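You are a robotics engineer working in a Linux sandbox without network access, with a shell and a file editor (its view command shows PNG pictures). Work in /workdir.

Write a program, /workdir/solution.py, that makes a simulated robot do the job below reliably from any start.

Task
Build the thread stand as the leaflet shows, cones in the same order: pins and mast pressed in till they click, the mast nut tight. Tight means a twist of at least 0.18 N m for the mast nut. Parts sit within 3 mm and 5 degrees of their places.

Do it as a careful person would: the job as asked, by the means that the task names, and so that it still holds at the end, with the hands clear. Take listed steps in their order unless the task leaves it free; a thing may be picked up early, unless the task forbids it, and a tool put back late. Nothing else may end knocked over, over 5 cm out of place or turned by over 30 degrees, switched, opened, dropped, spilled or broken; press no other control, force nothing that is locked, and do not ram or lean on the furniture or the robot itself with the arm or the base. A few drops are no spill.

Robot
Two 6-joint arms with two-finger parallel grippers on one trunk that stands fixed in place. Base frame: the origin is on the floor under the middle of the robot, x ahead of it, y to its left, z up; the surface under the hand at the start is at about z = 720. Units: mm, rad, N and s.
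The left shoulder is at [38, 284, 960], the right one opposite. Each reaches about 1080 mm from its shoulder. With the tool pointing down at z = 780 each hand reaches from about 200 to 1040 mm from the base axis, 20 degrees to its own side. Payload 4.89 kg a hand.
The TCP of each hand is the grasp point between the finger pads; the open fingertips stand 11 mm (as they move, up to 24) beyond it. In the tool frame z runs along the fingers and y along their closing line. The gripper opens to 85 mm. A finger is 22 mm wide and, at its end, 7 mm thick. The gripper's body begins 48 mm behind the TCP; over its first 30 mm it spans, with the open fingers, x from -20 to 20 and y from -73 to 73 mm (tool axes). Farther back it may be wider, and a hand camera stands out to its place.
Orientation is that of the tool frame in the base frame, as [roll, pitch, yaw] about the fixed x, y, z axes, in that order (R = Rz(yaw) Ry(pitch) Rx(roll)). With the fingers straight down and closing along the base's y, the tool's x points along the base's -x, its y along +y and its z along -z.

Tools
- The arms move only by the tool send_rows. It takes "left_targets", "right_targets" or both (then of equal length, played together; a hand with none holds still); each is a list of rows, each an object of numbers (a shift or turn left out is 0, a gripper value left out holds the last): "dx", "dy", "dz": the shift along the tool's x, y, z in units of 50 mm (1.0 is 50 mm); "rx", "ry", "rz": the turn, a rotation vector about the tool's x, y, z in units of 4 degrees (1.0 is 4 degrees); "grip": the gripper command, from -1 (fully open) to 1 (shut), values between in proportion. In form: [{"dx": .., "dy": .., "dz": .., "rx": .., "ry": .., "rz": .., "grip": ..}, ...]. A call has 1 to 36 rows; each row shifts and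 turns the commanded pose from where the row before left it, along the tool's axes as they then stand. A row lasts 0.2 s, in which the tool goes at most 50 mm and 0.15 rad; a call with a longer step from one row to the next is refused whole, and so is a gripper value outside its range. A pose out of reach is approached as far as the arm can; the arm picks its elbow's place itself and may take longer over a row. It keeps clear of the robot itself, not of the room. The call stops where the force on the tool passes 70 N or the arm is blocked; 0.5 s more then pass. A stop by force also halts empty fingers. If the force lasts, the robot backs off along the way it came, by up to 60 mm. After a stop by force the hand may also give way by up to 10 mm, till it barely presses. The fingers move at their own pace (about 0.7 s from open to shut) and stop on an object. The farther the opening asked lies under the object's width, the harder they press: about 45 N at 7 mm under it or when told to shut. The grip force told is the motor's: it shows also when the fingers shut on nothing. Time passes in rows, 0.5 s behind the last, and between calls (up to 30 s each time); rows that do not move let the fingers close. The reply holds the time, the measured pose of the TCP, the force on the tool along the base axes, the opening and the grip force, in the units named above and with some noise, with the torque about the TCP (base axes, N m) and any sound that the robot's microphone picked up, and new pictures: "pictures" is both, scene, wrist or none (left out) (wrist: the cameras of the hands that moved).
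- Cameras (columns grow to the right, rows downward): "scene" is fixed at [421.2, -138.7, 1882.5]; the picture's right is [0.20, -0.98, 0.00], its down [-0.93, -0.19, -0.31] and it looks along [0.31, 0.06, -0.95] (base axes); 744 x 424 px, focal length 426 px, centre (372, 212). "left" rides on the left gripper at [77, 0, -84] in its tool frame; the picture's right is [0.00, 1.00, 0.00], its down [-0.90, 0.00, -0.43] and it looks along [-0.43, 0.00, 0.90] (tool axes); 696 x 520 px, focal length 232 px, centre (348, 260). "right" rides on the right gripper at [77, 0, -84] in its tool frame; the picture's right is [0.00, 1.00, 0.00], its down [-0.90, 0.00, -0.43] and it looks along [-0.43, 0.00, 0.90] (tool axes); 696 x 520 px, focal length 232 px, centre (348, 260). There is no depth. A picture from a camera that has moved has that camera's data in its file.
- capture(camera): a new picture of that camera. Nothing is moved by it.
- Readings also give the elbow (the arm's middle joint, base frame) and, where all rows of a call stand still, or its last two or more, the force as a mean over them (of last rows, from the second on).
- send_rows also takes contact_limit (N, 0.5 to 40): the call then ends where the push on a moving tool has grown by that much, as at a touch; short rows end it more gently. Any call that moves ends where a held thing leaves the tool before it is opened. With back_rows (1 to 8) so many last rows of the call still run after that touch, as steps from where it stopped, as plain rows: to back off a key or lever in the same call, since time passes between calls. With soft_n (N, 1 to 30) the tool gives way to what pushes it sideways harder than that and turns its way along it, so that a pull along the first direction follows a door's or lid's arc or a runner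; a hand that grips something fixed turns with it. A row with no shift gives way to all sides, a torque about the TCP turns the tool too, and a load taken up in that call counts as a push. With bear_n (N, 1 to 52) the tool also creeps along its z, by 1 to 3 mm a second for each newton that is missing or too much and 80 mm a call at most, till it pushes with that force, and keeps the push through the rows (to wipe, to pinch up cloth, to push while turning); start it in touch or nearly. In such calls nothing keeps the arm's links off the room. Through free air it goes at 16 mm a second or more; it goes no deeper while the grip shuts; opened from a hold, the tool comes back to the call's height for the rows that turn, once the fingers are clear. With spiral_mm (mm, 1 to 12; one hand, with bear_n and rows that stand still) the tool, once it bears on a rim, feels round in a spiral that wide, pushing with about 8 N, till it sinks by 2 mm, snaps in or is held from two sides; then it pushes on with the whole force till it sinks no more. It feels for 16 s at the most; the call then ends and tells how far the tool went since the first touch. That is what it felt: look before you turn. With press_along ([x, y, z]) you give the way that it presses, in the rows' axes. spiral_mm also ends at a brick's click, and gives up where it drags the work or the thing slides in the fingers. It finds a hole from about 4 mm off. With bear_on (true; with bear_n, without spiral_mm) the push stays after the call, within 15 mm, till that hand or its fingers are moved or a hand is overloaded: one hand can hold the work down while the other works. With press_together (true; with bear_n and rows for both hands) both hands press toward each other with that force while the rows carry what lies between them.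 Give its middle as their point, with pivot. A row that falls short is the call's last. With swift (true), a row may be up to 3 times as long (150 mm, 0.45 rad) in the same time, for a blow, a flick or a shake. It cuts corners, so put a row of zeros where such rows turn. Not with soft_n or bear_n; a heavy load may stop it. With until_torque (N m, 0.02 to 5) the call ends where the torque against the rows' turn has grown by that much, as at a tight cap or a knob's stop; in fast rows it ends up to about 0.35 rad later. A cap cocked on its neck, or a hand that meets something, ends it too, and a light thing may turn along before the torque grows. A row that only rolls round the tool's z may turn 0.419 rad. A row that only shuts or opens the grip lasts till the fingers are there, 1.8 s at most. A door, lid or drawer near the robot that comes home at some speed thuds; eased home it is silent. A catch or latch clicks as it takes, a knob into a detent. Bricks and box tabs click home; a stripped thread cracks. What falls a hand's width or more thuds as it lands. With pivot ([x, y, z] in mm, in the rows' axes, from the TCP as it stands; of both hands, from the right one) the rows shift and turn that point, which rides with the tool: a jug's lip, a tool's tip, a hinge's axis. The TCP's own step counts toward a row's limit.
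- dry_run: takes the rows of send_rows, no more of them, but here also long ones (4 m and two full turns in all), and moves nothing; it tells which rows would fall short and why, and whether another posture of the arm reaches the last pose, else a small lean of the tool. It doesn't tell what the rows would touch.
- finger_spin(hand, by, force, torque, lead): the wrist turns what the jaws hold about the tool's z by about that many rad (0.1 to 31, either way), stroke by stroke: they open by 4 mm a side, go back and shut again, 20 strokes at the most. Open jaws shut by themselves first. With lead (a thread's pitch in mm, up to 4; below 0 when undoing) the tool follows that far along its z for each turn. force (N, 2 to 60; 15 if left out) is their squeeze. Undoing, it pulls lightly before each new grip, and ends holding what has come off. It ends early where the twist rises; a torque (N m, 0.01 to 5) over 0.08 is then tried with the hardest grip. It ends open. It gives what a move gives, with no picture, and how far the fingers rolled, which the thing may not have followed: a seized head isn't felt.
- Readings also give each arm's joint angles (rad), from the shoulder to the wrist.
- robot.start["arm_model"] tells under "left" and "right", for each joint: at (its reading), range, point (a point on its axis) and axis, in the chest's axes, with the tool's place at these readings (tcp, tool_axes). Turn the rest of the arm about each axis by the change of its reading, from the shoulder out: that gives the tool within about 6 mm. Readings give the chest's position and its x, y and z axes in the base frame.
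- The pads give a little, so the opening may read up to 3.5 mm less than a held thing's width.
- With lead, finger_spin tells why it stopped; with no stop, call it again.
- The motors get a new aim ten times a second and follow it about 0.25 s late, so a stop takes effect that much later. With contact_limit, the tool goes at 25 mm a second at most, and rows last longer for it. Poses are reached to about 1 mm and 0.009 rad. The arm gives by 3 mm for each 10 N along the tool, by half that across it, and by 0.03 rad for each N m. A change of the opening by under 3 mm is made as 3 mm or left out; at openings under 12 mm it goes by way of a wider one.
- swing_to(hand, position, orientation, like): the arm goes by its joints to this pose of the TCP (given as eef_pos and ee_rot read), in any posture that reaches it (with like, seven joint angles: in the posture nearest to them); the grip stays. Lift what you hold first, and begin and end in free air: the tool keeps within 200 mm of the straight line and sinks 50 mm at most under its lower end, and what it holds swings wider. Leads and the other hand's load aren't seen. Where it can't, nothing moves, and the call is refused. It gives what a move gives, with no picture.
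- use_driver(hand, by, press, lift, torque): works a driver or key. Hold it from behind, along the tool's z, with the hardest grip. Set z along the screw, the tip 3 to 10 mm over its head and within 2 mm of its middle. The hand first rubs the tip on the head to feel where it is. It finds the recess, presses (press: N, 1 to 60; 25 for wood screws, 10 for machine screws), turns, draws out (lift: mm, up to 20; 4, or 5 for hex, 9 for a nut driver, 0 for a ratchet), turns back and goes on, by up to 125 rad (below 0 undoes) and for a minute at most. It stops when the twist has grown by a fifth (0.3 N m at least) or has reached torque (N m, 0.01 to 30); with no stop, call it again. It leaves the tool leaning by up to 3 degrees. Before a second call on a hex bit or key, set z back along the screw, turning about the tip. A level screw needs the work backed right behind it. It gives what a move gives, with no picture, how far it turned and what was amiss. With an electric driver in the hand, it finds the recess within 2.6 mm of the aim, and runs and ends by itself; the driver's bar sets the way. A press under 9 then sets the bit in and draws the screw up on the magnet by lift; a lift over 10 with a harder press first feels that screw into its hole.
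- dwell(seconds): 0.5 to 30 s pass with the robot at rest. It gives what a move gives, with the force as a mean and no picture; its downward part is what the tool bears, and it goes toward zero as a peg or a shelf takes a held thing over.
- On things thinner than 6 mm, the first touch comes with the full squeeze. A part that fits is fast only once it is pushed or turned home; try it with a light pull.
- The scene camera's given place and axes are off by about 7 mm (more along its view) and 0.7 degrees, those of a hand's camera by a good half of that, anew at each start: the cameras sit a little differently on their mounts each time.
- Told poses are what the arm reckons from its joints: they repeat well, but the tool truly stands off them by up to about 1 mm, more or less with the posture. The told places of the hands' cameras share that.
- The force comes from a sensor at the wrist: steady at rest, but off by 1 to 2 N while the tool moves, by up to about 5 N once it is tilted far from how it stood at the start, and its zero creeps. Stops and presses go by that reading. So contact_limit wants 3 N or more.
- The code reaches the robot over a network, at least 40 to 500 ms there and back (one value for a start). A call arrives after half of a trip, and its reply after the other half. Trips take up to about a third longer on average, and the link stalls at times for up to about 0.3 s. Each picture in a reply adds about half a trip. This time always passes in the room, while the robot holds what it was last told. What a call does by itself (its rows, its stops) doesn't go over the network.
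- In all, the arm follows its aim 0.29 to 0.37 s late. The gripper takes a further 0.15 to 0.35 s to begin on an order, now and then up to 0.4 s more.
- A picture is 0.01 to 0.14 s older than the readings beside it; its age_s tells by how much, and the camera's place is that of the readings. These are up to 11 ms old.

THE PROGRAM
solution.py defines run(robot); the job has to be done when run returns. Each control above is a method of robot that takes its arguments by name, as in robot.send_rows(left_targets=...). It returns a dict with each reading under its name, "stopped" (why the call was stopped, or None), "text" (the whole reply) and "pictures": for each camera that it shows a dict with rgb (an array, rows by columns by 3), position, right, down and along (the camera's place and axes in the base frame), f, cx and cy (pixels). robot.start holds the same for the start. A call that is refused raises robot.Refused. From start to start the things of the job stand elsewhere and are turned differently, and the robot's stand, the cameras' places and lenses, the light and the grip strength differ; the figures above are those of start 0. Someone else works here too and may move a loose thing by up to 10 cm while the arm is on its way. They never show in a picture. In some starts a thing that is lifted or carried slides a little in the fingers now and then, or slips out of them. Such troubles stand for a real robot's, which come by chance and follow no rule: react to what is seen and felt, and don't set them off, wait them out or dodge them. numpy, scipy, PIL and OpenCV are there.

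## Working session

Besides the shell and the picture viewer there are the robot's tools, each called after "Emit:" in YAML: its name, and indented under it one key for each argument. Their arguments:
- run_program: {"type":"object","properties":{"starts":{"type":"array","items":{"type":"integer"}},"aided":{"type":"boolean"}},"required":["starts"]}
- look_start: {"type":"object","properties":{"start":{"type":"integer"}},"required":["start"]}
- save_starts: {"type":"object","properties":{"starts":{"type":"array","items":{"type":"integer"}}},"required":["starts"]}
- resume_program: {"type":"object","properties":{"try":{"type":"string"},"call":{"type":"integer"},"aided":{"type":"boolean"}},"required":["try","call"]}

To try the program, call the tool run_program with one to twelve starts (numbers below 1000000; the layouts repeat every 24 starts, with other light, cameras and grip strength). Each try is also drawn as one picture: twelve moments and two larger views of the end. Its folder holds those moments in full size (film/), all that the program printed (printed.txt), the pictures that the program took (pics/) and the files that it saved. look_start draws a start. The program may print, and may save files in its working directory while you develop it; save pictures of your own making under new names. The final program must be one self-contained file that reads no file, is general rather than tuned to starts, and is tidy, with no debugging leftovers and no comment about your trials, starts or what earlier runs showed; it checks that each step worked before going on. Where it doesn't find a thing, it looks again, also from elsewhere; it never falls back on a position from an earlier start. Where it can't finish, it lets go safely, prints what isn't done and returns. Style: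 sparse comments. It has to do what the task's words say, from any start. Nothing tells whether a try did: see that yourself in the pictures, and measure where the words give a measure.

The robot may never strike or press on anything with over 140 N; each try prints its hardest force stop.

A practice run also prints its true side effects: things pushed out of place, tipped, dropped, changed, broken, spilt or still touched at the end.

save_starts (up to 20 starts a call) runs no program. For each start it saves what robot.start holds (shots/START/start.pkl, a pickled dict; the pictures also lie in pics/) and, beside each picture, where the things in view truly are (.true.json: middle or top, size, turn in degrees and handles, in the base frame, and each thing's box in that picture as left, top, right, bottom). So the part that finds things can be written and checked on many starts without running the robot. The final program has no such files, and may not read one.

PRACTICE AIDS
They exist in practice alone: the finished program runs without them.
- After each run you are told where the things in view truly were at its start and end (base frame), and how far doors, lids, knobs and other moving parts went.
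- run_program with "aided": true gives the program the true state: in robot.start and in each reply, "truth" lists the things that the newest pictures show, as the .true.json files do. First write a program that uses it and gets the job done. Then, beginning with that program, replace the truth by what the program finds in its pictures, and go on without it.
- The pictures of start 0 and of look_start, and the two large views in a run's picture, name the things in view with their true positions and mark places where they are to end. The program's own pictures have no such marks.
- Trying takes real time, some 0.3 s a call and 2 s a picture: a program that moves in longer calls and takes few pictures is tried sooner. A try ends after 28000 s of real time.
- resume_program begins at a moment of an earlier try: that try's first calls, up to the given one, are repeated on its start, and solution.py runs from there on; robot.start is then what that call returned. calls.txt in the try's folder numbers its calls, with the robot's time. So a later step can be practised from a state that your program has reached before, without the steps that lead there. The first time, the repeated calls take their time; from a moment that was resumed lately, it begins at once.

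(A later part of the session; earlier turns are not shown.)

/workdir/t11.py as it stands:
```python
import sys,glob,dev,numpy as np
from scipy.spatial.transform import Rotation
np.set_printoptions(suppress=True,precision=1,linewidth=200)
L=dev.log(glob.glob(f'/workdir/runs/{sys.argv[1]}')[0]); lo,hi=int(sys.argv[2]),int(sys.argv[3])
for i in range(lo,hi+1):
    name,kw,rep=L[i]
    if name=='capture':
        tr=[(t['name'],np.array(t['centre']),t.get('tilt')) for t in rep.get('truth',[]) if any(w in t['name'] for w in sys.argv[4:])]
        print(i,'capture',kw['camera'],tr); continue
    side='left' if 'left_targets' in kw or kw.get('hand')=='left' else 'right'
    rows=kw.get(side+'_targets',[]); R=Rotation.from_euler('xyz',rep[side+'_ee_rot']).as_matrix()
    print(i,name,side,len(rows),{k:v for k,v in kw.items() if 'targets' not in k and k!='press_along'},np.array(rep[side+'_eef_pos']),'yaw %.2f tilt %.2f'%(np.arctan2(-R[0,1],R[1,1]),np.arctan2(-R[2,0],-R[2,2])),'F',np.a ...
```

View /workdir/runs/021_start102/film.png

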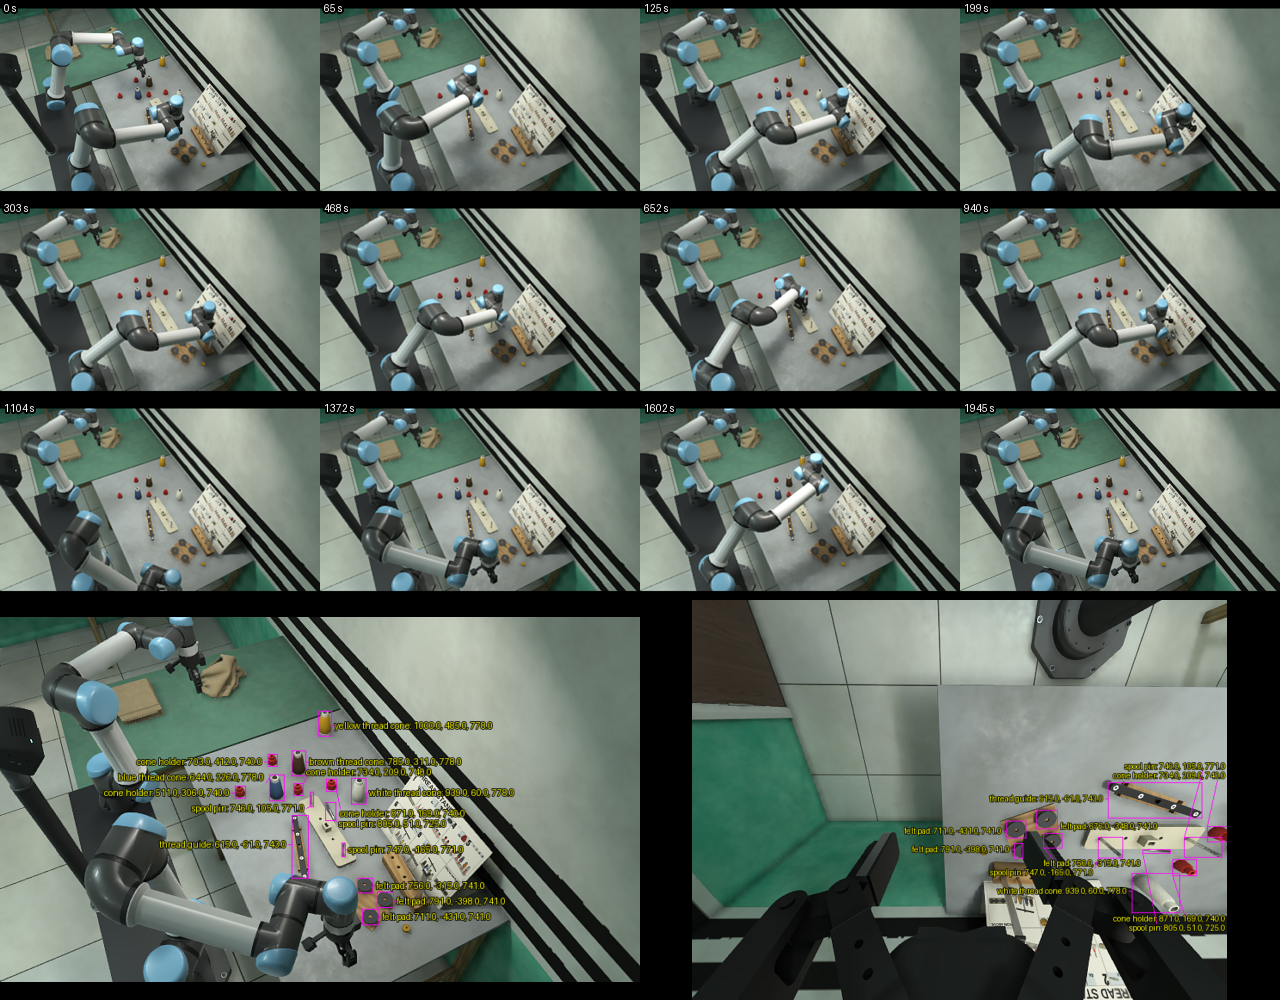

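```bash
cd /workdir; cat t27.py; python t27.py 021_start102 0 363 "spool pin" 2>&1 | cut -c1-200 | head -60; cat src/e_plan.py
```

```text
import sys,glob,dev,numpy as np
L=dev.log(glob.glob(f'/workdir/runs/{sys.argv[1]}')[0]); lo,hi=int(sys.argv[2]),int(sys.argv[3]); seen={}
for i in range(lo,min(hi,len(L)-1)+1):
    for t in L[i][2].get('truth',[]):
        if sys.argv[4] in t['name']:
            k=(t['name'],)+tuple(np.round(np.array(t['centre'])/4))
            if k not in seen: seen[k]=[t['name'],np.round(t['centre']).tolist(),'tilt',t.get('tilt'),'yaw',t.get('yaw'),[]]
            seen[k][-1].append(i)
for v in seen.values(): print(*v[:-1],v[-1][:8])
spool pin [746.0, 105.0, 771.0] tilt 1 yaw -42.0 [0, 1, 2, 3, 4, 5, 6, 7]
spool pin [802.0, 77.0, 725.0] tilt 90 yaw 180.0 [0, 1, 2, 3, 4, 5, 6, 7]
spool pin [747.0, -165.0, 771.0] tilt 179 yaw 25.0 [0, 1, 2, 3, 4, 5, 6, 7]
spool pin [805.0, 51.0, 725.0] tilt 90 yaw 174.0 [19, 20, 21, 22, 23, 24, 25, 26]


# ---------------------------------------------------------------- planning

@dataclass(eq=False)
class Grip:
    width: float  # between the pads
    floor: float  # how far down the part the fingertips reach, from its underside
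    leans: tuple  # of the hand against the part's axis, in degrees
    turn: float = 0.0  # the hand's yaw against the part's
    pinch: float = 13.0  # how far under its width the jaws are sent
    give: float = 4.0  # how far the part and the pads yield
    cost: float = 0.0
    shift: float = 0.0  # off the middle of a bar
    play: float = 20.0  # how much wider than the part the jaws open

    @property
    def opening(self):
        return self.width + self.play


@dataclass
class Way:
    """How an arm can hold a part where it stands."""
    cost: float
    arm: Arm = None
    part: Thing = None
    hold: tuple = None  # grip and lean
    q: np.ndarray = None


@dataclass
class Seat:
    level: float  # of the part's underside over the table
    entry: float  # how far the part slides on or in
    hover: float  # the height over the seat at which it is brought
    caught: float  # the height under which it must have found its way
    step: float  # between tries round the aim


LEANS = (0, 10, 20, 30, 40, 50, 58, 66)
GRIPS = {
    BASE: [Grip(26, 27, (0,), ACROSS)],
    PIN: [Grip(10, 48, LEANS + (76, 100, 125)), Grip(10, 28, (50, 66, 90), cost=2),
          Grip(10, 66, (50, 66, 90), cost=2), Grip(10, 0, (90, 125), cost=4),
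          *[Grip(10, floor, (50, 90), cost=7, play=10) for floor in (0, 28, 48, 66)]],
    PAD: [Grip(56, -3, (0, 10, 20, 30, 50), pinch=8, give=9, play=12)],
    HOLDER: [Grip(24, 25.5, LEANS), Grip(40, 4, (45, 60, 90, 135), cost=4)],
    CONE: [Grip(29.5, 101.5, LEANS), Grip(49, 55, (50, 66, 90, 120), give=6, cost=4)],
    MAST: [Grip(18, 150, (45, 55, 66)), Grip(10, 150, (45, 55, 66), ACROSS, cost=3),
           Grip(18, 110, (90, 125), cost=3), Grip(18, 170, (90, 125), cost=6), Grip(18, 30, (55, 90), cost=6)],
    GUIDE: [Grip(22, -6, (0, 10, 20, 30, 40), ACROSS),
            *[Grip(22, -6, (0, 30, 55), ACROSS, cost=6, shift=y, play=12) for y in (-130, -70, 70, 130)]],
    NUT: [Grip(27.6, 3, (0, 10, 20, 30, 40, 50)), Grip(27.6, -3, (90,), cost=3)],
    FINGERTIPS: [Grip(0, 1.5, (0, 20, 35, 50), play=0)],
}
SEATS = {PIN: Seat(6, 12, 44, 8, 3), PAD: Seat(18, 78, 92, 25, 3), HOLDER: Seat(25, 71, 85, 16, 2.2),
         CONE: Seat(25, 71, 85, 16, 3.5), MAST: Seat(18.5, 26, 58, 18, 2.5), GUIDE: Seat(233.5, 21, 35, 4, 1.3),
         NUT: Seat(243.5, 11, 22, 14, 1.5)}


def holds_for(kind):
    return [(grip, np.radians(lean)) for grip in GRIPS[kind]
            for lean in sorted({s * lean for lean in grip.leans for s in (1, -1)})]


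def pitch_of(part, yaw):
    """How far the part's axis is tipped towards the heading."""
    return np.arctan2(heading(yaw) @ part.axis, part.axis[2])


def closing_line(part, grip):
    """The line along which the jaws must close, or None if any level one will do."""
    if not part.kind.round:
        return part.R @ heading(grip.turn + np.pi / 2)
    return unit(np.cross(UP, part.axis)) if abs(part.axis[2]) < 0.98 else None


def squared_up(part, grip, yaw):
    """The yaw nearest to this one at which the pads lie flat on the part."""
    line = closing_line(part, grip)
    return yaw if line is None else yaw + wrap(np.arctan2(-line[0], line[1]) - yaw, np.pi)


def as_held(part, grip, arm):
    """The part in the tool's frame, once the jaws have centred it."""
    local, side = part.seen_from(arm.p, arm.R), np.array([0, 1.0, 0])
    along = max(grip.floor, 0) + 11
    axis = unit(local.axis * (1 - side))
    return Thing(part.kind, local.at(0, 0, along) * (1 - side) - along * axis,
                 np.c_[np.cross(side, axis), side, axis] @ spin(-grip.turn), part.colour)


def holding(arm, place, yaw, height):
    """The pose that holds the arm's load at this height over a place."""
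    if not place.kind.round or not place.upright:
        yaw = squared_up(place, arm.hold[0], yaw)
    lean = np.arctan2(-arm.held.axis[0], -arm.held.axis[2])
    q = np.array([0, 0, 0, yaw, wrap(lean - pitch_of(place, yaw))])
    return moved(q, place.p + height * UP - tool_axes(q) @ arm.held.p)


def backed_off(q, distance):
    """Away from a grasp, such that the camera keeps a clear view of the part."""
    return np.where(q[..., 4:] > 0, moved(q, distance * UP), withdrawn(q, distance))


class Bench:
    """What is known to stand on the table."""

    def __init__(self):
        self.z, self.wall, self.things = 720.0, np.inf, []
        self.seats = []  # the parts still to be mounted, as they are to stand, in their order
        self.failed = []  # poses at which something went wrong

    def all(self, kind):
        return [thing for thing in self.things if thing.kind is kind]

    def one(self, kind):
        return next(iter(self.all(kind)), None)

    def loose(self, kind):
        return [thing for thing in self.all(kind) if not thing.mounted]

    def fill(self, seat):
        self.seats.remove(seat)
        self.things.append(seat)

    def put(self, thing, found):
        """Notes where the thing was found; what it carries goes along."""
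        for rider in self.things + self.seats:
            if rider.on is thing:
                self.put(rider, rider.seen_from(thing.p, thing.R).carried(found.p, found.R))
        thing.p, thing.R = found.p, found.R

    def having(self, things):
        bench = copy.copy(self)
        bench.things = things
        return bench

    def ground(self, points, margin=0.0):
        """The level of what lies under the points."""
        level = np.full(points.shape[:-1], self.z)
        for thing in self.things:
            if thing.kind in FLAT or thing.kind is PAD and thing.mounted:
                near = apart(points, thing.p) < thing.kind.radius + margin
                local = (points[near] - thing.p) @ thing.R
                for piece in thing.kind.pieces:
                    top = thing.p[2] + piece.high[0, 2]
                    level[near] = np.maximum(level[near], (piece.beside(local) < margin) * top)
        return level

    def rest(self, part, posture, xy, yaw):
        """A part like this one, let down over xy till it lies as low as it can."""
        turns = np.array([spin(yaw) @ pitched(slope) @ posture for slope in np.radians(np.arange(-24, 24.1, 0.5))])
        half = UP * part.kind.height / 2
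        points = np.einsum("sij,nj->sni", turns, part.kind.skin - half) + np.r_[xy, 0]
        levels = (self.ground(points, -3) - points[..., 2]).max(1)
        k = levels.argmin()
        return Thing(part.kind, np.r_[xy, levels[k]] - turns[k] @ half, turns[k], part.colour)

    def spheres(self, arm, q, width, load=None):
        links, local = arm.links(q), hand_spheres(width)
        if load is not None:
            local = np.r_[local, np.c_[load.skin, np.zeros(len(load.skin))]]
        hand = q[..., None, :3] + np.einsum("...ij,kj->...ki", links["axes"], local[:, :3])
        fore = [links["bend"] + (links["elbow"] - links["bend"]) * s for s in np.linspace(0, 0.6, 5)]
        limb = np.stack([(links["wrist"] + links["bend"]) / 2, links["bend"] - 30 * links["link"],
                         fore[0] + links["outward"] * 60, *[point + links["outward"] * 127 for point in fore]], -2)
        return np.concatenate([hand, limb], -2), np.r_[local[:, 3], 52, 52, 56, [62] * len(fore)]

    def clearance(self, arm, q, width, load=None):
        """Empty fingertips may come down on the table and on flat things; the rest of the arm may not."""
        centres, radii = self.spheres(arm, q, width, load)
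        radii = np.broadcast_to(radii, centres.shape[:-1])
        tips = (radii < 10) & (load is None)
        gaps = np.minimum(np.where(tips, np.inf, centres[..., 2] - self.z), self.wall - centres[..., 0])
        for thing in self.things:
            near = ((centres - thing.p) ** 2).sum(-1) < (thing.kind.radius + radii + 40) ** 2
            least = np.where(tips[near] & (thing.kind in FLAT), radii[near] + 3, -np.inf)
            gaps[near] = np.minimum(gaps[near], np.maximum(thing.distance(centres[near]), least))
        return (gaps - radii).min(-1)

    def rate(self, arm, path, width):
        """The cost of working along paths of poses, each from the pose path[0]."""
        links, q = arm.links(path), path[0]
        ok = links["ok"].all(0) & (abs(links["roll"]).max(0) < MAX_ROLL - 0.08) & (abs(q[..., 4]) < 1.4)
        gap = np.full(ok.shape, -1.0)
        gap[ok] = self.clearance(arm, path[:, ok], width).min(0)
        cost = (np.maximum(24 - gap, 0) / 10) ** 2 + (np.maximum(links["stretch"].max(0) - 780, 0) / 20) ** 2
        cost += 2 * abs(q[..., 4]) + 0.1 * abs(links["roll"][0])
        for failed in self.failed:
            cost += 3 * np.exp(-(((q - failed) / [50, 50, 50, 0.5, 0.4]) ** 2).sum(-1))
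        return np.where(gap > 2, cost, np.inf)

    def grasp_poses(self, part, grip, yaws, leans):
        """Poses by lean and yaw in which the part's axis runs across the pads, and which of them reach it."""
        lean, pitch = np.array(leans)[:, None, None], pitch_of(part, yaws)[:, None]
        q = np.zeros((len(leans), len(yaws), 5))
        q[..., 3], q[..., 4:] = yaws, wrap(lean - pitch)
        axes = tool_axes(q)
        depth = 8.8 * np.clip(lean / 0.8, -1, 1) * abs(np.cos(lean))
        depth += np.clip(grip.width / 3, 6, 13) * np.sign(lean) * step_up(abs(lean), 0.8, 1.6)
        tip = part.at(0, grip.shift, 0) + part.axis * (grip.floor + 11 * abs(np.sin(lean)))
        tip = tip + depth * (heading(yaws) * np.cos(pitch) - UP * np.sin(pitch))
        q[..., :3] = tip - fingertip(grip.width) * axes[..., 2]
        outline = np.einsum("...ij,kj->...ki", axes, finger_points(grip.width, grip.opening))
        points = np.concatenate([backed_off(q, far)[..., None, :3] + outline for far in (0, 15, 30)], -2)
        others = self.having([t for t in self.things if t.kind is not PEDESTAL or apart(t.p, part.p) > 6])
        lift = np.maximum(others.ground(points, 1.5) + 1 - points[..., 2], 0).max(-1)
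        q[..., 2] += lift
        taken = part.at(0, grip.shift, min(grip.floor + 11, part.kind.height))
        return q, (lift == 0) | (points[..., 2].min(-1) + lift < taken[2] - 2.2)

    def rise(self, part):
        """How far the part must go straight up to come free."""
        threaded = any(t.kind in PRESSED and t.mounted and apart(t.p, part.p) < 8 for t in self.things)
        return SEATS[part.kind].hover if part.kind in PRESSED or threaded and part.kind in SEATS else 20

    def ways(self, arm, part, holds, placing=False):
        """The best way for each of the holds."""
        around = self.having([t for t in self.things if t is not part and not (t.mounted and apart(t.p, part.p) < 6)])
        rise, ways = self.rise(part), []
        for grip, group in itertools.groupby(holds, key=lambda hold: hold[0]):
            leans, line = [lean for _, lean in group], closing_line(part, grip)
            yaws = arm.bearing(part.p) + np.radians(np.arange(-180, 181, 12))
            askew = 0 * yaws
            if line is not None:
                askew = np.repeat(np.radians((-28, -14, 0, 14, 28) if part.kind.round and not placing else (0,)), 3)
                yaws = squared_up(part, grip, arm.bearing(part.p)) + askew + np.resize((-np.pi, 0, np.pi), len(askew))
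            q, ok = self.grasp_poses(part, grip, yaws, leans)
            away = withdrawn(q, self.way_out(part)) if placing else backed_off(q, 70)
            path = np.stack([q, moved(q, UP * rise / 2), moved(q, UP * rise), (q + away) / 2, away])
            cost = around.rate(arm, path, grip.opening) + grip.cost + 20 * askew ** 2
            if part.mounted:
                ok &= (abs(q[..., 4]) < {NUT: 0.01, PAD: 0.6}.get(part.kind, 1.4)) & (grip.shift == 0)
            cost[~ok | (line is not None and abs(line[2]) > 0.6)] = np.inf
            ways += [Way(c.min(), arm, part, (grip, lean), poses[c.argmin()]) for c, poses, lean in zip(cost, q, leans)]
        return ways

    @staticmethod
    def way_out(part):
        return {MAST: 45, NUT: 22}.get(part.kind, 30)

    def transfer(self, arms, parts, places):
        """The cheapest pair of ways, to take and to give, that brings a part to a place of its colour."""
        best, holds = (Way(np.inf), Way(np.inf)), holds_for(parts[0].kind)
        for arm in arms:
            takes = [way for part in parts for way in self.ways(arm, part, holds) if way.cost < np.inf]
            usable = [hold for hold in holds if any(take.hold == hold for take in takes)]
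            gives = [way for place in places for way in self.ways(arm, place, usable, True)]
            pairs = [(a, b) for a in takes for b in gives if a.hold == b.hold and a.part.colour == b.part.colour]
            best = min([best] + pairs, key=total_cost)
        return best

    def shoves(self, arm, part):
        """Ways to push a part clear of what hems it in, with shut fingertips, each with its stroke."""
        around, skin = self.having([t for t in self.things if t is not part]), part.skin

        def room(shift):
            return min(self.wall - (skin + shift)[:, 0].max(), *[t.distance(skin + shift + UP).min() for t in around.things])

        def worth(stroke):
            free = min(room(stroke * share) for share in (0.25, 0.5, 0.75, 1)) > min(room(0), 0) - 1
            return min(room(stroke), 30) / 3 - stroke[0] / 60 - norm(stroke) / 60 if free else -np.inf

        for face in part.lengthwise + ACROSS * np.arange(4):
            stroke = max((far * heading(face + swerve) for far in (45, 120) for swerve in (-0.5, 0, 0.5)), key=worth)
            back = skin[skin @ heading(face) < (skin @ heading(face)).min() + 1.5]
            for offset in range(-10, 11, 2) if worth(stroke) > -np.inf else ():
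                p = np.r_[back[:, :2].mean(0), back[:, 2].min()] + spin(face) @ [-20, offset, 0]
                tips = Thing(FINGERTIPS, p, spin(face + ACROSS))
                for way in self.ways(arm, tips, holds_for(FINGERTIPS)):
                    if way.cost < np.inf:
                        path = np.stack([moved(way.q, stroke * share) for share in (0.5, 1)])
                        cost = way.cost + around.rate(arm, path[:, None], 0)[0] + abs(offset) / 5 - worth(stroke)
                        yield Way(cost, arm, part, q=way.q), stroke

    def free_spots(self, part, views):
        """Places on the bare table where the part can be put down."""
        plan = Plan((self.one(BASE).p[0] - 80, 0), (230, 420), 10.0)
        room = np.min([t.distance(plan.level(self.z + 3)) for t in self.things if t is not part], 0)
        room = np.minimum(room, 100) * (cv2.erode(plan.blend(views, bareness, self.z), np.ones((5, 5))) > 0.6)
        bias = 0.04 * apart(plan.xy, np.array([600, 0])) + 0.03 * apart(plan.xy, part.p)
        for posture in part.kind.postures[:2]:
            half_x, half_y, _ = np.ptp(part.kind.skin @ posture.T, axis=0) / 2
            yaws = (0,) if posture is STANDING else np.radians((0, 45, 90, 135) if part.kind is GUIDE else (90, 180, 270))
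            for yaw in yaws:
                shape = plan.stencil(half_x + 20, boxed(half_x + 5, half_y + 5), yaw) > 0.3
                least = cv2.erode(room, shape.astype(np.uint8), borderValue=0)
                for xy, _ in plan.peaks(np.where(least > 25, least + 50 - bias, 0), 1, 90, 10 // len(yaws)):
                    yield self.rest(part, posture, xy, yaw)

    def vantage(self, arm, point, direction, nearest):
        """The way to look down at the point from that side, from as near as is safe."""
        height, yaw, tilt = np.meshgrid(nearest + np.array([0, 50, 110, 180, 260]),
                                        arm.bearing(point) + np.radians(np.arange(-150, 151, 30)),
                                        (-0.6, -0.3, 0, 0.3, 0.6), indexing="ij")
        sight = height[..., None] * (UP + 0.45 * heading(direction))
        q = np.concatenate([point + sight, np.stack([yaw, tilt], -1)], -1)
        axes = tool_axes(q)
        q[..., :3] -= axes @ CAMERA
        x, y, z = np.moveaxis(np.einsum("...ij,...i->...j", axes, -sight), -1, 0)
        cost = self.rate(arm, q[None], 85) + height / 60 + 0.5 * abs(yaw - arm.bearing(point))
        line = point + sight[..., None, :] * np.linspace(0.15, 0.8, 14)[:, None]
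        cost += 4 * (np.min([t.distance(line) for t in self.things], 0).min(-1) < 6)
        cost[(x < -0.45 * z) | (x > 0.1 * z) | (abs(y) > 0.8 * z) | (q[..., 2] < self.z + 70)] = np.inf
        best = np.unravel_index(cost.argmin(), cost.shape)
        return Way(cost[best], arm, q=q[best])

    def climb(self, arm, q, level):
        """Up from q till the hand is that high over the table, drawing in where the arm is too short."""
        centres, radii = self.spheres(arm, q, arm.width)
        rise = max(self.z + level - (centres[:, 2] - radii).min(), 0)
        poses, inward = [q], -heading(arm.bearing(q))
        for _ in range(int(np.ceil(rise / 30))):
            q = moved(q, UP * rise / np.ceil(rise / 30))
            for _ in range(40):
                if arm.links(q)["stretch"] < MAX_STRETCH - 4:
                    break
                q = moved(q, 4 * inward)
            poses.append(q)
        return poses

    def route(self, arm, goal, width):
        """A free way for an empty hand: the corners up and across, the corners down, and its least clearance."""
        best = (np.inf,)
        for level, pull in itertools.product((150, 200, 290), (0, 80, 200)):
            out, down = self.climb(arm, arm.aim, level), self.climb(arm, goal, level)[::-1]
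            across = [moved(q, -pull * heading(arm.bearing(q))) for q in (out[-1], down[0]) if pull]
            corners = out + across + down
            poses = np.concatenate([between(a, b, 14, 0.07) for a, b in zip(corners, corners[1:])])
            if arm.links(poses)["ok"][5:].all():
                gaps = self.clearance(arm, poses, width)
                cost = (np.maximum(30 - gaps, 0) ** 2).sum() + 1e4 * (gaps < 1).sum() + 8 * len(poses)
                if cost < best[0]:
                    passing = gaps[2:-2].min(initial=np.inf)
                    best = (cost, out[1:] + across + down[:1], down[1:], passing)
        if best[0] == np.inf:
            raise Trouble(f"the {arm.side} arm has no free way to where it is needed")
        return best[1:]

    def low_route(self, arm, goal, cell=25.0):
        """The corners of a way that keeps the load low and clear of everything, and its least clearance."""
        rise = round((goal[2] - arm.aim[2]) / cell)
        line = np.r_[[arm.aim], between(arm.aim, moved(goal, -UP * rise * cell), cell, 0.12)]
        aside = heading(np.arctan2(*(goal - arm.aim)[1::-1]) + np.pi / 2)
        floors = list(range(min(rise, 0) - 4, max(rise, 0) + 8))
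        q = line[:, None, None] + [[np.r_[cell * (j * aside + k * UP), 0, 0] for k in floors] for j in range(-7, 8)]
        heights = q[..., 2] + (tool_axes(q)[..., 2, :] @ arm.held.skin.T).min(-1) - self.z
        gaps, open_ = np.full(heights.shape, -99.0), arm.links(q)["ok"] & (heights > 0)
        gaps[open_] = self.clearance(arm, q[open_], arm.width, arm.held)
        cost = 1 + abs(heights) / 40 + (np.maximum(30 - gaps, 0) / 6) ** 2 + 500 * (gaps < 6)
        nodes = cheapest_path(q * [1, 1, 1, 200, 200], cost, (0, 7, floors.index(0)), (len(line) - 1, 7, floors.index(rise)))
        return q[nodes][1:], gaps[nodes][1:-1].min(initial=np.inf)


def cheapest_path(points, cost, start, goal):
    """The indices of the path through a lattice that costs least, at this cost per length."""
    cells, edges = np.indices(cost.shape).reshape(3, -1).T, []
    for step in itertools.product((-1, 0, 1), repeat=3):
        a = cells[((cells + step >= 0) & (cells + step < cost.shape)).all(1)]
        a, b = tuple(a.T), tuple((a + step).T)
        edges.append([(norm(points[a] - points[b], axis=1) + 0.1) * (cost[a] + cost[b]),
                      np.ravel_multi_index(a, cost.shape), np.ravel_multi_index(b, cost.shape)])
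    weights, a, b = (np.concatenate(column) for column in zip(*edges))
    onward = dijkstra(coo_matrix((weights, (a, b))), indices=np.ravel_multi_index(goal, cost.shape),
                      return_predecessors=True)[1]
    path = [np.ravel_multi_index(start, cost.shape)]
    while onward[path[-1]] >= 0:
        path.append(onward[path[-1]])
    return np.unravel_index(path, cost.shape)


def cheapest(ways):
    return min(ways, key=lambda way: way.cost, default=Way(np.inf))


def total_cost(ways):
    return sum(way.cost for way in ways)
```

```bash
cd /workdir; cat src/d_find.py; sed -n 305,335p src/f_job.py; cat core.py t13.py; python t11.py 021_start102 56 72
```

```text
CONE_TONES = {"brown": (-1.0, 0.28, 0.31), "blue": (-0.66, -0.3, -0.31),
              "yellow": (-0.2, 0.26, 1.2), "white": (0.05, 0.02, 0.06)}


def tint(red, yellow, slack):
    return lambda _, r, y: np.exp(-((r - red) / slack) ** 2 - ((y - yellow) / (1.5 * slack)) ** 2)


def redness(light, red, yellow):
    return step_up(red, 0.45, 0.8)


def brassiness(light, red, yellow):
    return step_up(yellow, 0.5, 0.85)


def feltiness(light, red, yellow):
    return step_up(-light, 0.3, 0.55) * tint(0, 0, 0.12)(light, red, yellow)


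def darkness(light, red, yellow):
    return step_up(-light, 0.2, 0.5) * tint(0, 0, 0.25)(light, red, yellow)


def creaminess(light, red, yellow):
    return step_up(light, -0.1, 0.15) * tint(0.03, 0.15, 0.06)(light, red, yellow)


def woodiness(light, red, yellow):
    return tint(0.28, 0.48, 0.15)(light, red, yellow)


def paperiness(light, red, yellow):
    return step_up(light, -0.15, 0.1) * step_up(yellow, 0.01, 0.06) * step_up(-yellow, -0.3, -0.2)


def bareness(light, red, yellow):
    return (abs(light) < 0.4) * (abs(red) < 0.1) * (abs(yellow) < 0.1)


def within(r0, r1):
    return lambda x, y: (np.hypot(x, y) >= r0) & (np.hypot(x, y) < r1)


def boxed(half_x, half_y, rim=0):
    inside = lambda x, y, more: (abs(x) < half_x + more) & (abs(y) < half_y + more)
    return lambda x, y: inside(x, y, rim) & ~inside(x, y, 2) if rim else inside(x, y, 0)


def nearest(views, point):
    """The closest views that show the point, all from one hand."""
    views = sorted((v for v in views if v.shows(point)), key=lambda v: norm(v.eye - point))
    return [v for v in views if v.arm is views[0].arm][:2]


def colour_of(cone, views):
    points = cone.to_world(np.outer(np.arange(15, 90, 10), UP))
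    tones = [np.stack([view.sample(t, points[None])[0] for t in view.tones()], 1)[view.shows(points)] for view in views]
    tone = np.median(np.concatenate(tones + [np.zeros((1, 3))]), 0)
    return min(CONE_TONES, key=lambda name: norm((tone - CONE_TONES[name]) * [0.2, 1, 0.7]))


def find_upright(kind, views, plan, z):
    """All round parts of this kind that stand on the level z, the best match first."""
    if kind is CONE:
        ring = plan.stencil(16, lambda x, y: within(10.8, 15)(x, y) + 0.5 * within(15, 30)(x, y))
        score = plan.blend(views, lightness, z + 116, ring)
    else:
        feature, level, hole, radius = {HOLDER: (redness, 22, 0, 19), NUT: (brassiness, 10, 0, 14),
                                        PAD: (feltiness, 7, 8, 28)}[kind]
        score = plan.contrast(plan.blend(views, feature, z + level), radius + 14,
                              within(hole, radius), within(radius + 3, radius + 12))
    found = []
    for xy, _ in plan.peaks(score, 0.33, 35):
        thing, match = fit(nearest(views, np.r_[xy, z + kind.height]), Thing(kind, np.r_[xy, z]))
        if match > 0.42:
            thing.colour = colour_of(thing, views) if kind is CONE else ""
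            found.append((match, thing))
    return [thing for _, thing in sorted(found, key=lambda f: -f[0])]


def pad_board(pads, z):
    """The board and its pedestals, from the pads that lie on them."""
    things = [Thing(PEDESTAL, np.r_[pad.p[:2], z]) for pad in pads]
    if len(pads) == 4:
        corners = np.array([pad.p[0] + 1j * pad.p[1] for pad in pads])
        middle = corners.mean()
        yaw = np.angle(-((corners - middle) ** 4).sum()) / 4
        things.append(Thing(BOARD, np.array([middle.real, middle.imag, z]), spin(yaw)))
    return things


def find_slab(kind, views, plan, z):
    """The base or the rack."""
    slab = kind.pieces[0]
    half_x, half_y, _ = slab.half
    image = plan.blend(views, creaminess if kind is BASE else woodiness, z + slab.z_top)
    score, yaw = plan.best_turns(image, np.hypot(half_x, half_y) + 20, boxed(half_x, half_y),
                                 boxed(half_x, half_y, 16), range(-90, 90, 3))
    for xy, cell in plan.peaks(score, 0.25, 100, 2):
        near = nearest(views, np.r_[xy, z + slab.z_top])
        fits = [fit(near, Thing(kind, np.r_[xy, z], spin(yaw[cell] + turn)), (8, 5, 3, 2, 1.5))
                for turn in ((0,) if kind is BASE else (0, np.pi))]
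        thing, match = max(fits, key=lambda f: f[1])
        if match > 0.45:
            return thing


def find_leaflet(views, plan, z, base):
    """By the step from the table to the paper along its lower edge."""
    image = plan.blend(views, paperiness, z) * (plan.xy[..., 0] > base.p[0] + 60)
    strip = lambda x, y: (x > 0) & (x < 32) & (abs(y) < 212)
    around = lambda x, y: (x > -24) & (x < 32) & (abs(y) < 270) & ~((x > 0) & (abs(y) < 220))
    score, yaw = plan.best_turns(image, 272, strip, around, range(-30, 31, 2))
    for xy, cell in plan.peaks(score, 0.15, 100, 1):
        return fit(views, Thing(LEAFLET, np.r_[xy, z], spin(yaw[cell])), (20, 12, 6, 3))[0]


def look_of(part):
    if part.kind is CONE:
        return tint(*CONE_TONES[part.colour][1:], 0.25)
    return {PAD: feltiness, HOLDER: redness, GUIDE: darkness, NUT: brassiness}.get(part.kind, tint(0, 0.05, 0.3))


def guess_strays(part, views, bench):
    """Poses in which a part like this may have come to rest, each with a score."""
    plan, guesses = Plan(((bench.wall + 430) / 2, 0), ((bench.wall - 390) / 2, 780)), []
    for posture, floor in itertools.product(part.kind.postures, (0, 18)):
        half_x, half_y, half_z = np.ptp(part.kind.skin @ posture.T, axis=0) / 2
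        image = plan.blend(views, look_of(part), bench.z + floor + half_z)
        score, yaw = plan.best_turns(image, np.hypot(half_x, half_y) + 14, boxed(half_x, half_y),
                                     boxed(half_x, half_y, 12), np.arange(0, 180, min(300 / half_x, 15)))
        for xy, cell in plan.peaks(score, 0.12, 50, 5):
            turns = (0, np.pi) if half_x > 40 else np.radians(np.arange(0, 360, 30))
            for guess in (bench.rest(part, posture, xy, yaw[cell] + turn) for turn in turns):
                if not any(norm(guess.p - g.p) < 3 and norm((guess.R - g.R)[:, 2 if g.kind.round else slice(3)]) < 0.1
                           for _, g in guesses):
                    guesses.append((score[cell], guess))
    return guesses


def recognise(guesses, views, bench):
    """The guess that suits the close views best, fitted to them, and how well it does."""
    if not views:
        return guesses[0], 0.0
    low = min(guess.middle[2] for guess in guesses)
    blockers = [t for t in bench.things if t.kind in PARTS and t.at(0, 0, t.kind.height)[2] > low + 10]
    fits = []
    for guess in guesses:
        if guess.on:
            exposed = Thing(PIN_TOP, guess.p) if guess.kind is PIN else guess
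            found, match = fit(views, exposed, (8, 5, 3, 1.5), blockers=blockers, strict=True)
            fits.append((guess, (match + 0.04) * (apart(found.p, guess.p) < 9)))
        else:
            fits.append(fit(views, guess, (10, 6, 3, 1.5), blockers=blockers, strict=True))
    best = max(fits, key=lambda f: f[1])[0]
    length = 0 if best.on else np.ptp(best.skin @ heading(best.lengthwise))
    for slide in np.arange(12, 0.45 * length * (length > 80), 12):
        fits += [fit(views, best.shifted(s * slide * heading(best.lengthwise)), (10, 6, 3, 1.5), blockers=blockers,
                     strict=True) for s in (-1, 1)]
    fits = sorted(fits, key=lambda f: -f[1])[:6]
    for flat in [part for part, _ in fits if not part.on]:
        part, match = fit(views, flat, (5, 3, 2, 1.5), in_space, (10,) * 6, blockers, strict=True)
        if (part.skin[:, 2] - bench.ground(part.skin, -2)).min() > -4 and norm(part.middle - flat.middle) < 25:
            fits.append((part, match - 0.07))
    return max(fits, key=lambda f: f[1])

    def seek(self, wanted, views, earlier):
        bench = self.bench
        known = [t for t in bench.things if t.kind in PARTS + (LEAFLET,)]
        gone = [t for t in self.stock if t.kind in PARTS and not any(
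            k.kind is t.kind and norm(k.p - t.p) < 4 for k in known)]
        news = [view.news(old, gone, known) for view, old in itertools.zip_longest(views, earlier)]
        guesses = guess_strays(wanted, news, bench) + [(0.2, place) for place in self.berths(wanted)]
        guesses, leads = sorted(guesses, key=lambda g: -g[0]), []
        while guesses:
            score, spot = guesses[0][0], guesses[0][1].middle
            near = [guess for _, guess in guesses if apart(guess.middle, spot) < 35]
            guesses = [g for g in guesses if g[1] not in near]
            part, match = recognise(near, nearest(views, spot), bench)
            leads.append(((score + 2 * match) * 0.65 ** sum(apart(spot, dud) < 35 for dud in self.duds), part, near))
        leads.sort(key=lambda lead: -lead[0])
        note("guesses", wanted, [(p.middle.round(), round(float(s), 2)) for s, p, _ in leads[:6]])  #DEV
        best, found = 0.55, None
        for score, part, near in leads[:3]:
            part, match = recognise([part] + near, self.inspect(part), bench)
            note("recognised", part, part.middle, part.axis.round(2).tolist(), match, score, bool(part.on))  #DEV
            if match > 0.22 and match + score / 4 > best:
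                best, found = match + score / 4, part
            if best > 0.75:
                break
            self.duds.append(near[0].middle)
        if found:
            self.adopt(found)

    def inspect(self, thing):
        """Close views of a thing from three sides."""
import glob as _g
for _f in sorted(_g.glob('/workdir/src/[a-y]_*.py')): exec(compile(open(_f).read(),_f,'exec'))
note=lambda *a: None
np.set_printoptions(suppress=True,precision=2,linewidth=170)
import dev, data, glob, pickle, time
from mont import mont
class FakeRobot:
    def __init__(s,start): s.start=start
def load_survey(start):
    L=dev.log(glob.glob(f'/workdir/runs/01[123]_start{start}')[0])
    arms={s:Arm(FakeRobot(L[0][2]),s) for s in ('left','right')}; V={'left':[],'right':[]}
    for name,kw,rep in L[1:]:
        if name=='send_rows':
            for s in arms:
                if s+'_targets' in kw: arms[s].read(rep)
        elif kw['camera'] in arms: V[kw['camera']].append(View(dev.pic(rep['pictures'][kw['camera']]),arms[kw['camera']]))
    return arms,V,L[0][2]['truth']+[t for _,_,r in L[1:] for t in r.get('truth',[])]
def save(ims,cols,scale=1,name='a'):
    mont([np.ascontiguousarray(np.clip(i if i.ndim==3 else np.dstack([i]*3),0,255).astype(np.uint8)[...,::-1]) for i in ims],cols,f'/workdir/v/{name}.png',scale)
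def overlay(view,things,zoom=3,pad=25,box=None,text=''):
    pts=[]
    for t in things:
        e=edge_points(view,t,view.hand); pts.append(view.project(t.to_world(e[:,0])))
    pts=np.concatenate(pts) if pts else np.zeros((0,2))
    if box is None:
        c=(pts.min(0)+pts.max(0))/2 if len(pts) else view.project(things[0].p); h=(np.ptp(pts,axis=0).max()/2+pad) if len(pts) else 60
    else: c,h=np.array(box[:2]),box[2]
    S=zoom if zoom>20 else int(2*h*zoom); k=S/(2*h)
    M=np.array([[-k,0,S/2+k*c[0]],[0,-k,S/2+k*c[1]]])
    im=cv2.warpAffine(np.clip(view.rgb,0,255).astype(np.uint8),M,(S,S),flags=cv2.INTER_CUBIC)
    for p in pts@M[:,:2].T+M[:,2]: cv2.circle(im,(int(p[0]*8),int(p[1]*8)),8,(0,255,0),-1,cv2.LINE_AA,3)
    cv2.putText(im,text,(2,12),0,0.42,(255,0,255),1)
    return im
def calibrated(s):
    arms,V,T=load_survey(s); cal=pickle.load(open('/workdir/cal.pkl','rb'))
    for side,a in arms.items():
        a.camera_fix,a.table,a.table_colour=cal[s,side]; a.table=getattr(a,"table",None) or 720
        for v in V[side]: v.refresh()
    T=list({(t['name'],round(t['centre'][0]),round(t['centre'][1])):t for t in T}.values())
    return arms,V,T
class _A: pass
def old(path,width=85):
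    rep=pickle.load(open('/workdir/runs/'+path+'.pkl','rb')); side,p=list(rep['pictures'].items())[0]
    a=_A(); a.held=None; a.camera_fix=np.load('/workdir/fix_l.npy' if side=='left' else '/workdir/fix_c.npy'); a.table=getattr(a,"table",None) or 720; a.width=width
    M=np.array([p['right'],p['down'],p['along']]); a.R=M.T@np.array([[0,1,0],[-.9,0,-.43],[-.43,0,.9]]); a.p=np.array(p['position'])-a.R@[77,0,-84]
    a.table_colour=np.full(3,140.); v=View(p,a); P=Plan((700,0),(250,500),10).level(720); a.table_colour=np.median(v.sample(v.rgb,P)[v.shows(P)],0)
    return v
def replay(run):
    """views of a dev run by call number, with the calibration that the run found"""
    L=dev.log(run if '/' in str(run) else glob.glob(f'/workdir/runs/{run}*')[0])
    arms={s:Arm(FakeRobot(L[0][2]),s) for s in ('left','right')}; V={}; lazy={}
    import copy
    for i,(name,kw,rep) in enumerate(L[1:],1):
        if name!='capture':
            for s in arms:
                if s+'_eef_pos' in rep: arms[s].read(rep)
        elif kw['camera'] in arms: lazy[i]=(rep['pictures'][kw['camera']],copy.copy(arms[kw['camera']]))
    cf=dev.rundir(run if '/' in str(run) else glob.glob(f'/workdir/runs/{run}*')[0])+'/cal.pkl'
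    import os
    if os.path.exists(cf): cal=pickle.load(open(cf,'rb'))
    else:
        cal={}
        for s,a in arms.items():
            ids=[i for i in lazy if lazy[i][1].side==s][:10]; vs=[]
            for i in ids: v=View(dev.pic(lazy[i][0]),lazy[i][1]); v.arm=a; vs.append(v)
            P=Plan((700,0),(250,400),10).level(720); a.table_colour=np.median([np.median(v.sample(v.rgb,P)[v.shows(P)],0) for v in vs[:4]],0)
            fix,z=calibrate(vs[4:],find_guide(vs[:4],Plan(),738)); cal[s]=(fix,z-28,a.table_colour)
        pickle.dump(cal,open(cf,'wb'))
    def view(i):
        p,a=lazy[i]; a.camera_fix,a.table,a.table_colour=cal[a.side]; a.table=getattr(a,"table",None) or 720
        return View(dev.pic(p),a)
    return L,view,np.mean([c[1] for c in cal.values()])
from core import *
def show(run,calls,xyz,half=70,S=300,dmax=1e9):
    L,view,z=replay(run); ims=[]
    for i in calls:
        if i>=len(L) or L[i][0]!='capture' or L[i][1]['camera']=='scene': continue
        v=view(i)
        if not v.shows(np.array(xyz,float)) or norm(v.eye-xyz)>dmax: continue
        c=v.project(np.array(xyz,float)); h=half*v.f/norm(v.eye-xyz)
        ims.append(overlay(v,[],S,box=(*c,h),text=f'{run[-2:]} #{i} d{norm(v.eye-xyz):.0f}'))
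    return ims
if __name__=='__main__':
    ims=show('017_start51',range(84,222),(831,33,743),60,480,240)[:3]+show('017_start64',range(130,260),(797,8,743),60,480,240)[:3]
    save(ims,3)
56 send_rows right 8 {} [ 929.5 -159.8 1060.3] yaw -2.49 tilt -0.35 F [-0.9 -2.3 -0.6] w 85.1 0.0  []
57 send_rows right 1 {} [ 929.5 -160.  1060.4] yaw -2.49 tilt -0.35 F [-0.8 -2.2 -0.5] w 85.1 0.0  []
58 capture right []
59 send_rows right 20 {} [ 480.9 -601.4 1091.6] yaw 0.00 tilt -0.00 F [-0.5 -1.4  0.6] w 85.1 0.0  []
60 send_rows left 15 {} [800.7  48.9 882.4] yaw -0.46 tilt 0.00 F [-0.8 -0.1  0.2] w 85.1 0.1  []
61 send_rows left 4 {} [802.7  49.  791.8] yaw -0.46 tilt 0.00 F [ 0.1 -0.5  1.1] w 85.1 0.2  []
62 capture left []
63 send_rows left 17 {} [808.6  35.4 882.5] yaw -2.03 tilt 0.00 F [-0.1  0.   0.4] w 85.1 0.0  []
64 send_rows left 4 {} [808.1  35.6 791.6] yaw -2.03 tilt 0.00 F [-0.5 -0.8 -0.1] w 85.1 0.1  []
65 capture left []
66 send_rows left 25 {} [856.8  31.9 882.5] yaw 0.59 tilt -0.00 F [-0.1 -0.5  0.2] w 85.1 0.0  []
67 send_rows left 4 {} [856.2  32.4 791.6] yaw 0.59 tilt -0.00 F [0.2 0.  0.4] w 85.1 0.0  []
68 capture left []
69 send_rows left 20 {} [ 482.3  601.4 1090.2] yaw -0.00 tilt -0.00 F [ 0.3 -0.6  0.9] w 85.1 0.0  []
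70 send_rows right 24 {} [806.7  82.2 882. ] yaw 3.03 tilt -0.00 F [-0.8 -1.7  0.6] w 85.1 0.0  []
71 send_rows right 1 {} [806.7  82.2 882. ] yaw 3.03 tilt -0.00 F [-0.7 -1.6  0.8] w 0.0 25.5  []
72 dwell right 0 {'seconds': 0.5} [806.7  82.2 882. ] yaw 3.03 tilt -0.00 F [-0.6 -1.6  0.8] w 0.0 25.0  []
```

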